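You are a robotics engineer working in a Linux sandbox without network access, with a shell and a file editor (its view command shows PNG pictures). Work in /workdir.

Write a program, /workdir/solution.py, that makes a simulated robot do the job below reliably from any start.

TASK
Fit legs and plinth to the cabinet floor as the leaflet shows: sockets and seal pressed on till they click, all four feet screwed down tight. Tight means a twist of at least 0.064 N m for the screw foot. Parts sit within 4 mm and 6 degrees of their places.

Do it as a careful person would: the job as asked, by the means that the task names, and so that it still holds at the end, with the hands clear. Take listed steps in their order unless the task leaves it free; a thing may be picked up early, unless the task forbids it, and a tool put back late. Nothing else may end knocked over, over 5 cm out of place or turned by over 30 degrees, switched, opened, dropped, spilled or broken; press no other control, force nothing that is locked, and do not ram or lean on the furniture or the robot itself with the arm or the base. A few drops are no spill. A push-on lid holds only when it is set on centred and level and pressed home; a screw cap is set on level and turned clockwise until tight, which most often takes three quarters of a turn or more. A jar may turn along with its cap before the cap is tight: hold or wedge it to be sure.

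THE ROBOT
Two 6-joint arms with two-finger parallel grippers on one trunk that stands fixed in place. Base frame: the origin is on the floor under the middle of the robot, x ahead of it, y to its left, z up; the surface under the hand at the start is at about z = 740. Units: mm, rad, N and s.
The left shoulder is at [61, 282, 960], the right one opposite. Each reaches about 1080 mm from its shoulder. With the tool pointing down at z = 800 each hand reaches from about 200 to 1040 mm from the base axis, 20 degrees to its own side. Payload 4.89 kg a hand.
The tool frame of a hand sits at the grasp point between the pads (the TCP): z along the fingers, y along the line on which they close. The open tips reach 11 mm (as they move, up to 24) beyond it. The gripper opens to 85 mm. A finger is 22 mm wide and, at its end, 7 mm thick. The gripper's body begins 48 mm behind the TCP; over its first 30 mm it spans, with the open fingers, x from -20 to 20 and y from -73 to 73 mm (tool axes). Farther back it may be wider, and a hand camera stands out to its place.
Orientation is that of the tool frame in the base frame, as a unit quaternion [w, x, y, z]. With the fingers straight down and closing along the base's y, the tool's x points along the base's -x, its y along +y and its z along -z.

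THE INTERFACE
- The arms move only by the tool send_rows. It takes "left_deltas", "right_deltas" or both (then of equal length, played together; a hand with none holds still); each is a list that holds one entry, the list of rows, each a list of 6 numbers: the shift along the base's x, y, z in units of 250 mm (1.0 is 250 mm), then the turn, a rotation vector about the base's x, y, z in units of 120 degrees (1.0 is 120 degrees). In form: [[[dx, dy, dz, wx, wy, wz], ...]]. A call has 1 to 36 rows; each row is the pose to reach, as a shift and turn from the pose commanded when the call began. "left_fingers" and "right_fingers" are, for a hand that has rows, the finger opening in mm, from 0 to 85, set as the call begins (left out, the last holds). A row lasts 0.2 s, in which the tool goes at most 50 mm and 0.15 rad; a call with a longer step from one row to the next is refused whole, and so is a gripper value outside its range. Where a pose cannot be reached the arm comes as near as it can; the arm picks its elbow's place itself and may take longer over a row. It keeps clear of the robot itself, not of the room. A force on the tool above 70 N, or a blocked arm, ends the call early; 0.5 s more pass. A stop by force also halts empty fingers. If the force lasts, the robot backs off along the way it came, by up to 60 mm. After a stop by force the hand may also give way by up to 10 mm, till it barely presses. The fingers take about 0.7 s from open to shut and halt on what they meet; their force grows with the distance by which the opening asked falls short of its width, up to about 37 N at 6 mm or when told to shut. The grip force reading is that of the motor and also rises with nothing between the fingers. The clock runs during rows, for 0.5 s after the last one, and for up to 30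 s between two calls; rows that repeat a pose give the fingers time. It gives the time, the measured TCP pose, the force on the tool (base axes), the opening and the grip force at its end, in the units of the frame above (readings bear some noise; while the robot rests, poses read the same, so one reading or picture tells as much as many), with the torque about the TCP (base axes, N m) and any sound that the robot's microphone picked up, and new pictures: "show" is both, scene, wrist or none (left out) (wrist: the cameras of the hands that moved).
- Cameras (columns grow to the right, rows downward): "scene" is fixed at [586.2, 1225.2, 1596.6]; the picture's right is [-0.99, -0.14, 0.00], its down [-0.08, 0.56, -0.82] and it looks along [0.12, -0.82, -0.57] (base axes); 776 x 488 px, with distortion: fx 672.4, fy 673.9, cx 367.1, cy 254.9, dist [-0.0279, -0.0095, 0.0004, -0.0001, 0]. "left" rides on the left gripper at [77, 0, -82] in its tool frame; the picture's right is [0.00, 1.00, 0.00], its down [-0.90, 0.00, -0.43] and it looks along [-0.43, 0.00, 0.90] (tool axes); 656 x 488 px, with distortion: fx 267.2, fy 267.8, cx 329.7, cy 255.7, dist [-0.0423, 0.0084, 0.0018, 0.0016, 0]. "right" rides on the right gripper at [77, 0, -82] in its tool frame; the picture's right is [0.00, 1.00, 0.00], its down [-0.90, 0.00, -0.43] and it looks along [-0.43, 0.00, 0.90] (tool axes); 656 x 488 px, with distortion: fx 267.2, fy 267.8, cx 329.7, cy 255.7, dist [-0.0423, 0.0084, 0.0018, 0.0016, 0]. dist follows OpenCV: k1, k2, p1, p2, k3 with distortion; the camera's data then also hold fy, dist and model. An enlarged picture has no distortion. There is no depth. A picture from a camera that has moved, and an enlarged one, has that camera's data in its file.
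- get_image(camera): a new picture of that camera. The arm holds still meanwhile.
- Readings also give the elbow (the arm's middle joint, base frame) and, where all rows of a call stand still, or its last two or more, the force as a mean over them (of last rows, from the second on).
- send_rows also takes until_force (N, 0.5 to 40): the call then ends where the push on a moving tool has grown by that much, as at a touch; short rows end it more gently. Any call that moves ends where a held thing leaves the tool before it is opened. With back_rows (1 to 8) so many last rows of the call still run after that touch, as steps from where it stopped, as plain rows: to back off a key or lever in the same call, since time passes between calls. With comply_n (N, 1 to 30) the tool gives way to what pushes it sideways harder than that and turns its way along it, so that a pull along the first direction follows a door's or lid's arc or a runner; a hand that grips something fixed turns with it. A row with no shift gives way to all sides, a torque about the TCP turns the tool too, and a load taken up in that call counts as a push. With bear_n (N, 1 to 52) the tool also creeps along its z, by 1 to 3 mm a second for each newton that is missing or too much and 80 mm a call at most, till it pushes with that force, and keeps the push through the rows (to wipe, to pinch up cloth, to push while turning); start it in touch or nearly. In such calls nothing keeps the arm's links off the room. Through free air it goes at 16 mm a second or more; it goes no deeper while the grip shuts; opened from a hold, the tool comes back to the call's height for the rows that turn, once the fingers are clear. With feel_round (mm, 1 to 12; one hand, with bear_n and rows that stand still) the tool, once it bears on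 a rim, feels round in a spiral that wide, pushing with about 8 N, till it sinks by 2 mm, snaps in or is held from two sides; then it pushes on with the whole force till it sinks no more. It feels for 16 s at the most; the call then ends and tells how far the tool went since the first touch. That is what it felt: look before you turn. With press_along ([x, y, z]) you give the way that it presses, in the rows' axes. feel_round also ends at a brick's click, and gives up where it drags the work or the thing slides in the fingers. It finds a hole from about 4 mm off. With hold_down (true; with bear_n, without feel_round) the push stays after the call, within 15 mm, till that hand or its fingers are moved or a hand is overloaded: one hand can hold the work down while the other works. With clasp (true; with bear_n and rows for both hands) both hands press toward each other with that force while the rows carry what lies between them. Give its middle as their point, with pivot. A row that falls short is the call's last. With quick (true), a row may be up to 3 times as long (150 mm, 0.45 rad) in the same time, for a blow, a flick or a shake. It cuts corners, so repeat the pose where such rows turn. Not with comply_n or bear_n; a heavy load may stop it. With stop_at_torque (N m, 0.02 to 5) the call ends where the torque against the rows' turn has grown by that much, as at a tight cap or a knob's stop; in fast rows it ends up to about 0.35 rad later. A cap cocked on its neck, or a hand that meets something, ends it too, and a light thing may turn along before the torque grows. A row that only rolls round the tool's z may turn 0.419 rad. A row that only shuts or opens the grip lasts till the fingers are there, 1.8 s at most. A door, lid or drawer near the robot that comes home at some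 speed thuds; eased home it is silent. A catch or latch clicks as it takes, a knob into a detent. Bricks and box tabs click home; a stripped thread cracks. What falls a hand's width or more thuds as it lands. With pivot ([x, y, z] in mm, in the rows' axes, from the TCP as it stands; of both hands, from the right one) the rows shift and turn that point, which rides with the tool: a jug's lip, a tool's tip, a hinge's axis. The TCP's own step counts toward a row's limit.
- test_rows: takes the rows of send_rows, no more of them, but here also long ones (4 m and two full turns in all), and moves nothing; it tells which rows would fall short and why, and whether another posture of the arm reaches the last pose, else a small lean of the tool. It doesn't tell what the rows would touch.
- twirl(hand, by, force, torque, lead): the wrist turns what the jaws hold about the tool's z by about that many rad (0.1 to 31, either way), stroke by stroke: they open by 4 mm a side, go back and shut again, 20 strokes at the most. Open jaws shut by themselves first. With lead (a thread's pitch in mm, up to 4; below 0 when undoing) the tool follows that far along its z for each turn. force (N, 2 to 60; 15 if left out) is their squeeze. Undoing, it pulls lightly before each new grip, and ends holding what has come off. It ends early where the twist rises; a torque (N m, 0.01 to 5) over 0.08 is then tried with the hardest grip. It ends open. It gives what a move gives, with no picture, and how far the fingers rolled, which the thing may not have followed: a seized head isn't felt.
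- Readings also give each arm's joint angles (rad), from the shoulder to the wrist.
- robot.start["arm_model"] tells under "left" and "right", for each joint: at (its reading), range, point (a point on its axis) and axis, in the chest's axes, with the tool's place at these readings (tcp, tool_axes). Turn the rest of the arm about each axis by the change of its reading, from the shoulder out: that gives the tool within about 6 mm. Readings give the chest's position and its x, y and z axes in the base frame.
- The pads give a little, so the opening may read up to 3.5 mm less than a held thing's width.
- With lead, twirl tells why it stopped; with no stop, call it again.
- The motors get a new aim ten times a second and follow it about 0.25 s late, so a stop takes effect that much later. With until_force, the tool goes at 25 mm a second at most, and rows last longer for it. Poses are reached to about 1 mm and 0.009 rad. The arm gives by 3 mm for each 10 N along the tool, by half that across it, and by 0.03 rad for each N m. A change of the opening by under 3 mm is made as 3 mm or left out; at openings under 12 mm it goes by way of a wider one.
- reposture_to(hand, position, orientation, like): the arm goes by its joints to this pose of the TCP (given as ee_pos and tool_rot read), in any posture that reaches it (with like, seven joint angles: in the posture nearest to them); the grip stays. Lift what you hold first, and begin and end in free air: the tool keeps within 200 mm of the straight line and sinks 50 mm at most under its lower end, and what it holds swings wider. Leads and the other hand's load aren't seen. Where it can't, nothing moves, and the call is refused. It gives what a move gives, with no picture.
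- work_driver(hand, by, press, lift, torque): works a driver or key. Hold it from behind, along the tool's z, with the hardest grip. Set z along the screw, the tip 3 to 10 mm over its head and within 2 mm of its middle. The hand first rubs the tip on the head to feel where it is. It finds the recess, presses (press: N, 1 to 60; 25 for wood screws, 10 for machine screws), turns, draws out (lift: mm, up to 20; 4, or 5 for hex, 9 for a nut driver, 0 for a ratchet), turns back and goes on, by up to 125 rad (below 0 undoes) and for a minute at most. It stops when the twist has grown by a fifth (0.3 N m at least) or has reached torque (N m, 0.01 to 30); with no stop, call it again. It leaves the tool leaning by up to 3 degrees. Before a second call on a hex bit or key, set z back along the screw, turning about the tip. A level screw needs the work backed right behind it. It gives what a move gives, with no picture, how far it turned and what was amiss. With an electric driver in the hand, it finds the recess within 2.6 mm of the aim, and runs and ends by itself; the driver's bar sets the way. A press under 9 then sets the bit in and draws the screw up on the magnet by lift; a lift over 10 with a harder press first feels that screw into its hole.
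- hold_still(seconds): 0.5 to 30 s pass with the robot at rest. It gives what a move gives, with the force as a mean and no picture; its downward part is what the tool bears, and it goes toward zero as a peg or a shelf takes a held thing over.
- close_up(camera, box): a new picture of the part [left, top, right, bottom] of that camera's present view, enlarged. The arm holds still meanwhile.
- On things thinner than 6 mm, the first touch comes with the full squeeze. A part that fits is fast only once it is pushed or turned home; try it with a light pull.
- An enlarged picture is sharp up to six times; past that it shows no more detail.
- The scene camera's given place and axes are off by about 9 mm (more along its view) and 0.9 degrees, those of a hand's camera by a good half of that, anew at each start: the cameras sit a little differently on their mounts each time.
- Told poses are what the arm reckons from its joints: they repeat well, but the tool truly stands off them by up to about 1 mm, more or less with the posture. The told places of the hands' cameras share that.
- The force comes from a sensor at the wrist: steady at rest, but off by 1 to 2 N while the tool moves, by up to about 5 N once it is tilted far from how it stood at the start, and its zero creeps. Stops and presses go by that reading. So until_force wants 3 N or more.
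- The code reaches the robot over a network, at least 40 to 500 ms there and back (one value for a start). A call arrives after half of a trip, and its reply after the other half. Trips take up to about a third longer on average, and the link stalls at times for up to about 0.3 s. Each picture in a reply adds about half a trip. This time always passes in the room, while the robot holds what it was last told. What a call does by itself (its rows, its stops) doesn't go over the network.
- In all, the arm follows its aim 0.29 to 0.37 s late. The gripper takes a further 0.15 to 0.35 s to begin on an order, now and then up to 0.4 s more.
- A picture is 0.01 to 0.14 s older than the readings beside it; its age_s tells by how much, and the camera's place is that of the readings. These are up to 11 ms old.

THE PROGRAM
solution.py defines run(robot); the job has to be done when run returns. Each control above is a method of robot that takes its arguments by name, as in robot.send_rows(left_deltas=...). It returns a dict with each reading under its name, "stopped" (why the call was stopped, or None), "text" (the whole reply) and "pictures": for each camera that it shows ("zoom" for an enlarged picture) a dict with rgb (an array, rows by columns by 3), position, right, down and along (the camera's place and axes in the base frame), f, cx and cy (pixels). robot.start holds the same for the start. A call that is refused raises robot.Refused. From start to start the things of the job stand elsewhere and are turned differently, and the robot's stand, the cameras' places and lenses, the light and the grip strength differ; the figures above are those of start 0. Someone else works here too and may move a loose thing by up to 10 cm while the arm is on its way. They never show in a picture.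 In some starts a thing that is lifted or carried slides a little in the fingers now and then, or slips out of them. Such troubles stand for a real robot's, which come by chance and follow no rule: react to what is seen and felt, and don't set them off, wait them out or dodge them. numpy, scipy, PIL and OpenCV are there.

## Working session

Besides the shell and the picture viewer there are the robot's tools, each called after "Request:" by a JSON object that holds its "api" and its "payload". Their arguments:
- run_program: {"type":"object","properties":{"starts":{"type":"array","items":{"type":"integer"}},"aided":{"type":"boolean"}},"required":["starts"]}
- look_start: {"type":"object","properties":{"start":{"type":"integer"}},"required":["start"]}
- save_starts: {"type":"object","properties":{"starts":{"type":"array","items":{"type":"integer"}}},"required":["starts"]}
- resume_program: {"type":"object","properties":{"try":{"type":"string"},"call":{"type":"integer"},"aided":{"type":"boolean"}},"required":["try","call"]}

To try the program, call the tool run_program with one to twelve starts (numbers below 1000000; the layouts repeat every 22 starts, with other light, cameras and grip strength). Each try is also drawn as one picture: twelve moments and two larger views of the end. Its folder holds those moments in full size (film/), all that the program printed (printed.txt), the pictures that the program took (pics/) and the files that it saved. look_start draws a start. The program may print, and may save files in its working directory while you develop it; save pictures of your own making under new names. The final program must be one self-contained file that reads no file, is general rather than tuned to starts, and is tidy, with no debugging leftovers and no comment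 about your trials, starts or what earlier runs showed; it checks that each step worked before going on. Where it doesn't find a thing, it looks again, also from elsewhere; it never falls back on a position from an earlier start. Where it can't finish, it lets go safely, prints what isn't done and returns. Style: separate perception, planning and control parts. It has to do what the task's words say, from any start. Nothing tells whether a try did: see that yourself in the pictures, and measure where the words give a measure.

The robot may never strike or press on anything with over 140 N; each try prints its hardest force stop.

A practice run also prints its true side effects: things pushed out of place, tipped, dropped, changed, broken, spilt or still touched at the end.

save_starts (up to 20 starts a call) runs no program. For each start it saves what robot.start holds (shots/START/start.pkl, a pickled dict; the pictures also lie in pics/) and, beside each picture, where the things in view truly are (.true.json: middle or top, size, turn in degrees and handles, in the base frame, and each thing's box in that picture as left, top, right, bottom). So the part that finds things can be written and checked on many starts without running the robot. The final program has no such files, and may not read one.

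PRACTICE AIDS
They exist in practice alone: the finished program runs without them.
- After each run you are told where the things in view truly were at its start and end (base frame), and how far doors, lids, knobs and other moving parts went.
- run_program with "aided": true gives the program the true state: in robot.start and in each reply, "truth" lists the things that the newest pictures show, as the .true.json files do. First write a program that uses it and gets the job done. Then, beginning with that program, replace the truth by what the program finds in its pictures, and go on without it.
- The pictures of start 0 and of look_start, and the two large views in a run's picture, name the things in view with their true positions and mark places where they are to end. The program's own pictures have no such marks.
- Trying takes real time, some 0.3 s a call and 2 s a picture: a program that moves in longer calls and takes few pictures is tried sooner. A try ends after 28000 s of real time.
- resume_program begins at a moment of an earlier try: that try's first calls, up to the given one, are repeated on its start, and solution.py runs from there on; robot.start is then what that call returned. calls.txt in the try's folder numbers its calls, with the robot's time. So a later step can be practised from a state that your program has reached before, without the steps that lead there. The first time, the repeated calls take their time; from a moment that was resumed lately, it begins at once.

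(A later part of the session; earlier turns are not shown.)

```bash
cd /workdir; ls; wc -l src/*; ls dev; ls runs | tail -30
```

```text
dev
pics
runs
s001_look_socket.jpg
s002_hand_socket.jpg
s003_hand_socket.jpg
s004_host_floor.jpg
s005_look_socket.jpg
s006_hand_socket.jpg
s007_hand_socket.jpg
s008_host_floor.jpg
s009_look_socket.jpg
s010_hand_socket.jpg
s011_hand_socket.jpg
s012_host_floor.jpg
s013_look_socket.jpg
s014_hand_socket.jpg
s015_hand_socket.jpg
s016_host_floor.jpg
s017_look_tube.jpg
s018_hand_tube.jpg
s019_hand_tube.jpg
s020_host_socket.jpg
s021_look_tube.jpg
s022_look_tube.jpg
s023_hand_tube.jpg
s024_hand_tube.jpg
s025_host_socket.jpg
s026_look_tube.jpg
s027_look_tube.jpg
s028_hand_tube.jpg
s028_look_tube.jpg
s029_hand_tube.jpg
s030_hand_tube.jpg
s030_host_socket.jpg
s031_host_socket.jpg
s031_look_tube.jpg
s032_look_tube.jpg
s033_hand_tube.jpg
s033_look_tube.jpg
s034_hand_tube.jpg
s035_hand_tube.jpg
s036_host_socket.jpg
s036_look_tube.jpg
s037_look_tube.jpg
s038_hand_tube.jpg
s038_look_clip.jpg
s039_hand_clip.jpg
s039_hand_tube.jpg
s040_hand_clip.jpg
s040_host_socket.jpg
s041_host_tube.jpg
s041_look_tube.jpg
s042_look_clip.jpg
s043_hand_clip.jpg
s043_look_clip.jpg
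s044_hand_clip.jpg
s045_hand_clip.jpg
s045_host_tube.jpg
s046_host_tube.jpg
s046_look_clip.jpg
s047_look_clip.jpg
s048_hand_clip.jpg
s048_look_foot.jpg
s049_hand_clip.jpg
s049_hand_foot.jpg
s050_hand_foot.jpg
s050_host_tube.jpg
s051_host_tube.jpg
s051_look_clip.jpg
s052_look_foot.jpg
s053_hand_foot.jpg
s053_look_foot.jpg
s054_hand_foot.jpg
s054_look_foot.jpg
s055_host_tube.jpg
s055_look_foot.jpg
s056_hand_foot.jpg
s056_look_foot.jpg
s057_hand_foot.jpg
s057_look_foot.jpg
s058_host_tube.jpg
s058_look_foot.jpg
s059_look_foot.jpg
s060_hand_foot.jpg
s060_look_foot.jpg
s061_hand_foot.jpg
s061_look_foot.jpg
s062_host_tube.jpg
s062_look_foot.jpg
s063_hand_foot.jpg
s063_look_foot.jpg
s064_hand_foot.jpg
s064_look_foot.jpg
s065_host_tube.jpg
s065_look_foot.jpg
s066_look_foot.jpg
s067_hand_foot.jpg
s067_look_foot.jpg
s068_hand_foot.jpg
s068_look_foot.jpg
s069_host_tube.jpg
s069_look_foot.jpg
s070_hand_foot.jpg
s070_look_foot.jpg
s071_hand_foot.jpg
s071_look_foot.jpg
s072_host_tube.jpg
s072_look_foot.jpg
s073_look_foot.jpg
s074_hand_foot.jpg
s074_look_foot.jpg
s075_hand_foot.jpg
s075_look_foot.jpg
s076_host_tube.jpg
s076_look_board.jpg
s077_hand_board.jpg
s077_look_foot.jpg
s078_hand_board.jpg
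s078_look_foot.jpg
s079_look_board.jpg
s079_look_foot.jpg
s080_look_board.jpg
s080_look_clip.jpg
s081_hand_board.jpg
s081_look_seal.jpg
s082_hand_board.jpg
s082_hand_seal.jpg
s083_hand_seal.jpg
s083_look_board.jpg
s084_host_board.jpg
s084_look_seal.jpg
s085_hand_seal.jpg
s085_look_seal.jpg
s086_hand_seal.jpg
s086_look_clip.jpg
s087_host_board.jpg
s087_look_socket.jpg
s088_hand_socket.jpg
s088_look_clip.jpg
s089_hand_socket.jpg
s089_look_clip.jpg
s090_host_floor.jpg
s090_look_socket.jpg
s091_hand_socket.jpg
s091_look_socket.jpg
s092_hand_socket.jpg
s093_hand_socket.jpg
s093_host_floor.jpg
s094_host_floor.jpg
s094_look_socket.jpg
s095_hand_socket.jpg
s095_look_socket.jpg
s096_hand_socket.jpg
s097_hand_socket.jpg
s097_host_floor.jpg
s098_host_floor.jpg
s098_look_socket.jpg
s099_hand_socket.jpg
s099_look_socket.jpg
s100_hand_socket.jpg
s101_hand_socket.jpg
s101_host_floor.jpg
s102_host_floor.jpg
s102_look_socket.jpg
s103_hand_socket.jpg
s103_look_tube.jpg
s104_hand_socket.jpg
s104_hand_tube.jpg
s105_hand_tube.jpg
s105_host_floor.jpg
s106_host_socket.jpg
s106_look_tube.jpg
s107_hand_tube.jpg
s107_look_tube.jpg
s108_hand_tube.jpg
s108_look_tube.jpg
s109_hand_tube.jpg
s109_host_socket.jpg
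s110_hand_tube.jpg
s110_look_tube.jpg
s111_host_socket.jpg
s111_look_tube.jpg
s112_hand_tube.jpg
s112_look_tube.jpg
s113_hand_tube.jpg
s113_look_tube.jpg
s114_hand_tube.jpg
s114_host_socket.jpg
s115_hand_tube.jpg
s115_look_tube.jpg
s116_host_socket.jpg
s116_look_tube.jpg
s117_hand_tube.jpg
s117_look_tube.jpg
s118_hand_tube.jpg
s118_look_tube.jpg
s119_hand_tube.jpg
s119_host_socket.jpg
s120_hand_tube.jpg
s120_look_tube.jpg
s121_look_tube.jpg
s122_hand_tube.jpg
s122_look_tube.jpg
s123_hand_tube.jpg
s124_hand_tube.jpg
s124_look_tube.jpg
s125_host_socket.jpg
s125_look_tube.jpg
s126_hand_tube.jpg
s126_look_tube.jpg
s127_hand_tube.jpg
s127_look_clip.jpg
s128_hand_clip.jpg
s128_host_socket.jpg
s129_hand_clip.jpg
s129_look_tube.jpg
s130_host_tube.jpg
s130_look_clip.jpg
s131_hand_clip.jpg
s131_look_clip.jpg
s132_hand_clip.jpg
s132_look_clip.jpg
s133_hand_clip.jpg
s133_host_tube.jpg
s134_hand_clip.jpg
s134_look_clip.jpg
s135_host_tube.jpg
s135_look_clip.jpg
s136_hand_clip.jpg
s136_look_clip.jpg
s137_hand_clip.jpg
s137_look_foot.jpg
s138_hand_foot.jpg
s138_host_tube.jpg
s139_hand_foot.jpg
s139_look_clip.jpg
s140_host_tube.jpg
s140_look_foot.jpg
s141_hand_foot.jpg
s141_look_foot.jpg
s142_hand_foot.jpg
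s142_look_foot.jpg
s143_host_tube.jpg
s143_look_foot.jpg
s144_look_foot.jpg
s145_hand_foot.jpg
s145_look_foot.jpg
s146_hand_foot.jpg
s146_look_foot.jpg
s147_host_tube.jpg
s147_look_foot.jpg
s148_hand_foot.jpg
s148_look_foot.jpg
s149_hand_foot.jpg
s149_look_foot.jpg
s150_host_tube.jpg
s150_look_foot.jpg
s151_look_foot.jpg
s152_hand_foot.jpg
s152_look_foot.jpg
s153_hand_foot.jpg
s153_look_foot.jpg
s154_host_tube.jpg
s154_look_foot.jpg
s155_hand_foot.jpg
s155_look_foot.jpg
s156_hand_foot.jpg
s156_look_foot.jpg
s157_host_tube.jpg
s157_look_foot.jpg
s158_look_foot.jpg
s159_hand_foot.jpg
s159_look_foot.jpg
s160_hand_foot.jpg
s160_look_foot.jpg
s161_host_tube.jpg
s161_look_foot.jpg
s162_hand_foot.jpg
s162_look_foot.jpg
s163_hand_foot.jpg
s163_look_foot.jpg
s164_host_tube.jpg
s164_look_foot.jpg
s165_look_board.jpg
s165_look_foot.jpg
s166_hand_board.jpg
s166_look_foot.jpg
s167_hand_board.jpg
s167_look_foot.jpg
s168_look_board.jpg
s169_hand_board.jpg
s169_look_seal.jpg
s170_hand_board.jpg
s170_hand_seal.jpg
s171_hand_seal.jpg
s171_look_board.jpg
s172_host_board.jpg
s172_look_seal.jpg
s173_hand_seal.jpg
s173_look_socket.jpg
s174_hand_seal.jpg
s174_hand_socket.jpg
s175_hand_socket.jpg
s175_host_board.jpg
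s176_host_floor.jpg
s176_look_socket.jpg
s177_hand_socket.jpg
s177_look_socket.jpg
s178_hand_socket.jpg
s179_hand_socket.jpg
s179_host_floor.jpg
s180_host_floor.jpg
s180_look_socket.jpg
s181_hand_socket.jpg
s181_look_socket.jpg
s182_hand_socket.jpg
s183_hand_socket.jpg
s183_host_floor.jpg
s184_host_floor.jpg
s184_look_socket.jpg
s185_hand_socket.jpg
s185_look_socket.jpg
s186_hand_socket.jpg
s187_hand_socket.jpg
s187_host_floor.jpg
s188_host_floor.jpg
s188_look_socket.jpg
s189_hand_socket.jpg
s189_look_tube.jpg
s190_hand_socket.jpg
s190_hand_tube.jpg
s191_hand_tube.jpg
s191_host_floor.jpg
s192_host_socket.jpg
s192_look_tube.jpg
s193_hand_tube.jpg
s193_look_tube.jpg
s194_hand_tube.jpg
s194_look_tube.jpg
s195_hand_tube.jpg
s195_host_socket.jpg
s196_hand_tube.jpg
s196_look_tube.jpg
s197_host_socket.jpg
s197_look_tube.jpg
s198_hand_tube.jpg
s198_look_tube.jpg
s199_hand_tube.jpg
s199_look_tube.jpg
s200_hand_tube.jpg
s200_host_socket.jpg
s201_hand_tube.jpg
s201_look_tube.jpg
s202_look_tube.jpg
s203_hand_tube.jpg
s203_look_tube.jpg
s204_hand_tube.jpg
s205_hand_tube.jpg
s205_host_socket.jpg
s206_host_socket.jpg
s206_look_tube.jpg
s207_look_tube.jpg
s208_hand_tube.jpg
s208_look_tube.jpg
s209_hand_tube.jpg
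s210_hand_tube.jpg
s210_look_tube.jpg
s211_look_tube.jpg
s212_hand_tube.jpg
s212_look_tube.jpg
s213_hand_tube.jpg
s214_hand_tube.jpg
s214_host_socket.jpg
s215_host_socket.jpg
s215_look_tube.jpg
s216_look_clip.jpg
s216_look_tube.jpg
s217_hand_clip.jpg
s217_look_clip.jpg
s218_hand_clip.jpg
s219_hand_clip.jpg
s219_host_tube.jpg
s220_host_tube.jpg
s220_look_clip.jpg
s221_look_clip.jpg
s222_hand_clip.jpg
s222_look_clip.jpg
s223_hand_clip.jpg
s224_hand_clip.jpg
s224_host_tube.jpg
s225_look_clip.jpg
s226_look_clip.jpg
s226_look_foot.jpg
s227_hand_clip.jpg
s227_hand_foot.jpg
s228_hand_clip.jpg
s228_hand_foot.jpg
s229_host_tube.jpg
s230_look_clip.jpg
s230_look_foot.jpg
s231_look_foot.jpg
s232_hand_foot.jpg
s232_look_foot.jpg
s233_hand_foot.jpg
s233_look_foot.jpg
s234_hand_foot.jpg
s234_host_tube.jpg
s235_hand_foot.jpg
s235_look_foot.jpg
s236_host_tube.jpg
s236_look_foot.jpg
s237_look_foot.jpg
s238_look_foot.jpg
s239_hand_foot.jpg
s239_look_foot.jpg
s240_hand_foot.jpg
s240_look_foot.jpg
s241_hand_foot.jpg
s241_host_tube.jpg
s242_hand_foot.jpg
s242_look_foot.jpg
s243_host_tube.jpg
s243_look_foot.jpg
s244_look_foot.jpg
s245_look_foot.jpg
s246_hand_foot.jpg
s246_look_foot.jpg
s247_hand_foot.jpg
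s247_look_foot.jpg
s248_hand_foot.jpg
s248_host_tube.jpg
s249_hand_foot.jpg
s249_look_foot.jpg
s250_host_tube.jpg
s250_look_foot.jpg
s251_look_foot.jpg
s252_look_foot.jpg
s253_hand_foot.jpg
s253_look_foot.jpg
s254_hand_foot.jpg
s254_look_board.jpg
s255_hand_board.jpg
s255_host_tube.jpg
s256_hand_board.jpg
s256_look_foot.jpg
s257_look_board.jpg
s257_look_foot.jpg
s258_look_foot.jpg
s258_look_seal.jpg
s259_hand_seal.jpg
s259_look_board.jpg
s260_hand_board.jpg
s260_hand_seal.jpg
s261_hand_board.jpg
s261_host_board.jpg
s262_look_board.jpg
s262_look_clip.jpg
s263_look_board.jpg
s263_look_socket.jpg
s264_hand_board.jpg
s264_hand_socket.jpg
s265_hand_board.jpg
s265_hand_socket.jpg
s266_host_floor.jpg
s266_look_board.jpg
s267_look_seal.jpg
s267_look_socket.jpg
s268_hand_seal.jpg
s268_hand_socket.jpg
s269_hand_seal.jpg
s269_hand_socket.jpg
s270_host_board.jpg
s270_host_floor.jpg
s271_look_socket.jpg
s272_hand_socket.jpg
s273_hand_socket.jpg
s274_host_floor.jpg
s275_look_socket.jpg
s276_hand_socket.jpg
s277_hand_socket.jpg
s278_host_floor.jpg
s279_look_socket.jpg
s279_look_tube.jpg
s280_hand_socket.jpg
s280_hand_tube.jpg
s281_hand_socket.jpg
s281_hand_tube.jpg
s282_host_floor.jpg
s282_host_socket.jpg
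s283_look_socket.jpg
s283_look_tube.jpg
s284_hand_socket.jpg
s284_look_tube.jpg
s285_hand_socket.jpg
s285_hand_tube.jpg
s286_hand_tube.jpg
s286_host_floor.jpg
s287_host_socket.jpg
s287_look_tube.jpg
s288_hand_tube.jpg
s288_look_tube.jpg
s289_hand_tube.jpg
s289_look_tube.jpg
s290_hand_tube.jpg
s290_host_socket.jpg
s291_hand_tube.jpg
s291_look_tube.jpg
s292_host_socket.jpg
s292_look_tube.jpg
s293_hand_tube.jpg
s293_look_tube.jpg
s294_hand_tube.jpg
s294_look_tube.jpg
s295_hand_tube.jpg
s295_host_socket.jpg
s296_hand_tube.jpg
s296_look_tube.jpg
s297_look_tube.jpg
s298_hand_tube.jpg
s298_look_tube.jpg
s299_hand_tube.jpg
s300_hand_tube.jpg
s300_host_socket.jpg
s301_host_socket.jpg
s301_look_tube.jpg
s302_look_tube.jpg
s303_hand_tube.jpg
s303_look_clip.jpg
s304_hand_clip.jpg
s304_hand_tube.jpg
s305_hand_clip.jpg
s305_host_socket.jpg
s306_host_tube.jpg
s306_look_tube.jpg
s307_look_clip.jpg
s308_hand_clip.jpg
s308_look_clip.jpg
s309_hand_clip.jpg
s310_hand_clip.jpg
s310_host_tube.jpg
s311_look_clip.jpg
s312_look_clip.jpg
s313_hand_clip.jpg
s314_hand_clip.jpg
s315_host_tube.jpg
s316_look_clip.jpg
s317_look_foot.jpg
s318_hand_foot.jpg
s318_look_foot.jpg
s319_hand_foot.jpg
s320_hand_foot.jpg
s320_host_tube.jpg
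s321_host_tube.jpg
s321_look_foot.jpg
s322_look_foot.jpg
s323_look_foot.jpg
s324_look_foot.jpg
s325_hand_foot.jpg
s325_look_foot.jpg
s326_hand_foot.jpg
s327_hand_foot.jpg
s327_host_tube.jpg
s328_host_tube.jpg
s328_look_foot.jpg
s329_look_foot.jpg
s330_look_foot.jpg
s331_look_foot.jpg
s332_hand_foot.jpg
s332_look_foot.jpg
s333_hand_foot.jpg
s334_hand_foot.jpg
s334_host_tube.jpg
s335_host_tube.jpg
s335_look_foot.jpg
s336_look_foot.jpg
s337_look_foot.jpg
s338_look_foot.jpg
s339_hand_foot.jpg
s339_look_foot.jpg
s340_hand_foot.jpg
s341_hand_foot.jpg
s341_host_tube.jpg
s342_look_foot.jpg
s343_look_foot.jpg
s344_hand_foot.jpg
s344_look_foot.jpg
s345_hand_foot.jpg
s345_look_board.jpg
s346_hand_board.jpg
s346_host_tube.jpg
s347_hand_board.jpg
s347_look_foot.jpg
s348_look_board.jpg
s348_look_foot.jpg
s349_look_board.jpg
s349_look_foot.jpg
s350_look_board.jpg
s350_look_seal.jpg
s351_hand_board.jpg
s351_hand_seal.jpg
s352_hand_board.jpg
s352_hand_seal.jpg
s353_host_board.jpg
s353_look_board.jpg
s354_look_seal.jpg
s354_look_socket.jpg
s355_hand_seal.jpg
s355_hand_socket.jpg
s356_hand_seal.jpg
s356_hand_socket.jpg
s357_host_board.jpg
s357_host_floor.jpg
s358_look_seal.jpg
s358_look_socket.jpg
s359_hand_socket.jpg
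s359_look_socket.jpg
s360_hand_socket.jpg
s361_hand_socket.jpg
s361_host_floor.jpg
s362_host_floor.jpg
s362_look_socket.jpg
s363_hand_socket.jpg
s363_look_socket.jpg
s364_hand_socket.jpg
s365_hand_socket.jpg
s365_host_floor.jpg
s366_host_floor.jpg
s366_look_socket.jpg
s367_hand_socket.jpg
s367_look_socket.jpg
s368_hand_socket.jpg
s369_hand_socket.jpg
s369_host_floor.jpg
s370_host_floor.jpg
s370_look_tube.jpg
s371_hand_tube.jpg
s371_look_socket.jpg
s372_hand_socket.jpg
s372_hand_tube.jpg
s373_hand_socket.jpg
s373_host_socket.jpg
s374_host_floor.jpg
s374_look_tube.jpg
s375_look_tube.jpg
s376_hand_tube.jpg
s377_hand_tube.jpg
s378_host_socket.jpg
s379_look_tube.jpg
s380_look_tube.jpg
s381_hand_tube.jpg
s382_hand_tube.jpg
s383_host_socket.jpg
s384_look_tube.jpg
s385_look_tube.jpg
s386_hand_tube.jpg
s387_hand_tube.jpg
s388_host_socket.jpg
s389_look_tube.jpg
s390_look_clip.jpg
s390_look_tube.jpg
s391_hand_clip.jpg
s391_hand_tube.jpg
s392_hand_clip.jpg
s392_hand_tube.jpg
s393_host_tube.jpg
s393_look_tube.jpg
s394_look_clip.jpg
s394_look_tube.jpg
s395_hand_tube.jpg
s395_look_clip.jpg
s396_hand_clip.jpg
s396_hand_tube.jpg
s397_hand_clip.jpg
s397_host_socket.jpg
s398_host_tube.jpg
s398_look_tube.jpg
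s399_look_clip.jpg
s400_hand_clip.jpg
s400_look_foot.jpg
s401_hand_clip.jpg
s401_hand_foot.jpg
s402_hand_foot.jpg
s402_host_tube.jpg
s403_host_tube.jpg
s403_look_clip.jpg
s404_look_clip.jpg
s404_look_foot.jpg
s405_hand_clip.jpg
s405_look_foot.jpg
s406_hand_clip.jpg
s406_look_foot.jpg
s407_host_tube.jpg
s407_look_foot.jpg
s408_hand_foot.jpg
s408_look_clip.jpg
s409_hand_foot.jpg
s409_look_foot.jpg
s410_hand_foot.jpg
s410_host_tube.jpg
s411_hand_foot.jpg
s411_look_foot.jpg
s412_host_tube.jpg
s412_look_foot.jpg
s413_look_foot.jpg
s414_look_foot.jpg
s415_hand_foot.jpg
s415_look_foot.jpg
s416_hand_foot.jpg
s416_look_foot.jpg
s417_hand_foot.jpg
s417_host_tube.jpg
s418_hand_foot.jpg
s418_look_foot.jpg
s419_host_tube.jpg
s419_look_foot.jpg
s420_look_foot.jpg
s421_look_foot.jpg
s422_hand_foot.jpg
s422_look_foot.jpg
s423_hand_foot.jpg
s423_look_foot.jpg
s424_hand_foot.jpg
s424_host_tube.jpg
s425_hand_foot.jpg
s425_look_foot.jpg
s426_host_tube.jpg
s426_look_foot.jpg
s427_look_foot.jpg
s428_look_board.jpg
s428_look_foot.jpg
s429_hand_board.jpg
s429_look_foot.jpg
s430_hand_board.jpg
s430_look_foot.jpg
s431_hand_foot.jpg
s431_look_board.jpg
s432_hand_foot.jpg
s432_look_board.jpg
s433_hand_board.jpg
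s433_host_tube.jpg
s434_hand_board.jpg
s434_look_foot.jpg
s435_look_board.jpg
s435_look_foot.jpg
s436_look_foot.jpg
s436_look_seal.jpg
s437_hand_seal.jpg
s437_look_board.jpg
s438_hand_board.jpg
s438_hand_seal.jpg
s439_hand_board.jpg
s439_host_board.jpg
s440_look_board.jpg
s440_look_socket.jpg
s441_hand_socket.jpg
s441_look_seal.jpg
s442_hand_seal.jpg
s442_hand_socket.jpg
s443_hand_seal.jpg
s443_host_floor.jpg
s444_host_board.jpg
s444_look_socket.jpg
s445_hand_socket.jpg
s445_look_socket.jpg
s446_hand_socket.jpg
s447_hand_socket.jpg
s447_host_floor.jpg
s448_host_floor.jpg
s448_look_socket.jpg
s449_hand_socket.jpg
s449_look_socket.jpg
s450_hand_socket.jpg
s451_hand_socket.jpg
s451_host_floor.jpg
s452_host_floor.jpg
s452_look_socket.jpg
s453_hand_socket.jpg
s453_look_socket.jpg
s454_hand_socket.jpg
s455_hand_socket.jpg
s455_host_floor.jpg
s456_host_floor.jpg
s456_look_tube.jpg
s457_hand_tube.jpg
s457_look_socket.jpg
s458_hand_socket.jpg
s458_hand_tube.jpg
s459_hand_socket.jpg
s459_host_socket.jpg
s460_host_floor.jpg
s460_look_tube.jpg
s461_look_tube.jpg
s462_hand_tube.jpg
s463_hand_tube.jpg
s464_host_socket.jpg
s465_look_tube.jpg
s466_look_tube.jpg
s467_hand_tube.jpg
s468_hand_tube.jpg
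s469_host_socket.jpg
s470_look_tube.jpg
s471_look_tube.jpg
s472_hand_tube.jpg
s473_hand_tube.jpg
s474_host_socket.jpg
s474_look_tube.jpg
s475_look_tube.jpg
s476_hand_tube.jpg
s476_look_tube.jpg
s477_hand_tube.jpg
s478_hand_tube.jpg
s478_host_socket.jpg
s479_host_socket.jpg
s479_look_tube.jpg
s480_look_clip.jpg
s480_look_tube.jpg
s481_hand_clip.jpg
s481_look_clip.jpg
s482_hand_clip.jpg
s483_hand_clip.jpg
s483_host_tube.jpg
s484_host_tube.jpg
s484_look_clip.jpg
s485_look_clip.jpg
s486_hand_clip.jpg
s486_look_clip.jpg
s487_hand_clip.jpg
s488_hand_clip.jpg
s488_look_clip.jpg
s489_look_clip.jpg
s490_hand_clip.jpg
s490_look_clip.jpg
s491_hand_clip.jpg
s492_hand_clip.jpg
s492_host_tube.jpg
s493_host_tube.jpg
s493_look_clip.jpg
s494_look_clip.jpg
s494_look_foot.jpg
s495_hand_foot.jpg
s495_look_foot.jpg
s496_hand_foot.jpg
s497_hand_foot.jpg
s497_host_tube.jpg
s498_host_tube.jpg
s498_look_foot.jpg
s499_look_foot.jpg
s500_look_foot.jpg
s501_look_foot.jpg
s502_hand_foot.jpg
s502_look_foot.jpg
s503_hand_foot.jpg
s504_hand_foot.jpg
s504_host_tube.jpg
s505_host_tube.jpg
s505_look_foot.jpg
s506_look_foot.jpg
s507_look_foot.jpg
s508_look_foot.jpg
s509_hand_foot.jpg
s509_look_foot.jpg
s510_hand_foot.jpg
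s511_hand_foot.jpg
s511_host_tube.jpg
s512_host_tube.jpg
s512_look_foot.jpg
s513_look_foot.jpg
s514_look_foot.jpg
s515_look_foot.jpg
s516_hand_foot.jpg
s516_look_foot.jpg
s517_hand_foot.jpg
s518_hand_foot.jpg
s518_host_tube.jpg
s519_host_tube.jpg
s519_look_foot.jpg
s520_look_foot.jpg
s521_look_foot.jpg
s522_look_board.jpg
s522_look_foot.jpg
s523_hand_board.jpg
s523_look_board.jpg
s524_hand_board.jpg
s525_hand_board.jpg
s525_look_board.jpg
s526_look_board.jpg
s527_look_board.jpg
s527_look_seal.jpg
s528_hand_board.jpg
s528_hand_seal.jpg
s529_hand_board.jpg
s529_hand_seal.jpg
s530_host_board.jpg
s530_look_board.jpg
s531_look_seal.jpg
s532_hand_seal.jpg
s533_hand_seal.jpg
s534_host_board.jpg
s535_look_seal.jpg
shots
solution.py
src
src_v1
src_v2
src_v3
src_v4
src_v5
src_v6
start0
   509 src/a_geometry.py
   734 src/b_perception.py
   440 src/c_planning.py
   165 src/d_control.py
   586 src/e_job.py
  2434 total
aids.py
base.py
build.py
cal1.py
cam.py
corr0.npy
data.py
dbg1.py
dbg2.py
dbg3.py
dbg4.py
dbg5.py
dbg6.py
dbg7.py
dbg8.py
ed.py
eval_gauge.py
grab_gauges.py
job_drop.py
job_front.py
job_survey.py
kin.py
lib.py
listtruth.py
meas.py
mock.py
odd_lines.py
paths24.pkl
rec.py
replay.py
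sheet.py
test_fallen.py
test_find.py
test_floor.py
test_gauge.py
test_plan.py
test_refind.py
018_start62
018_start63
018_start64
018_start65
018_start66
018_start68
019_start48
019_start52
019_start53
019_start54
019_start55
019_start56
019_start59
019_start61
019_start65
019_start69
019_start70
019_start72
020_start73
020_start74
020_start75
020_start76
020_start77
020_start78
020_start79
020_start80
020_start81
020_start82
020_start83
020_start84
```

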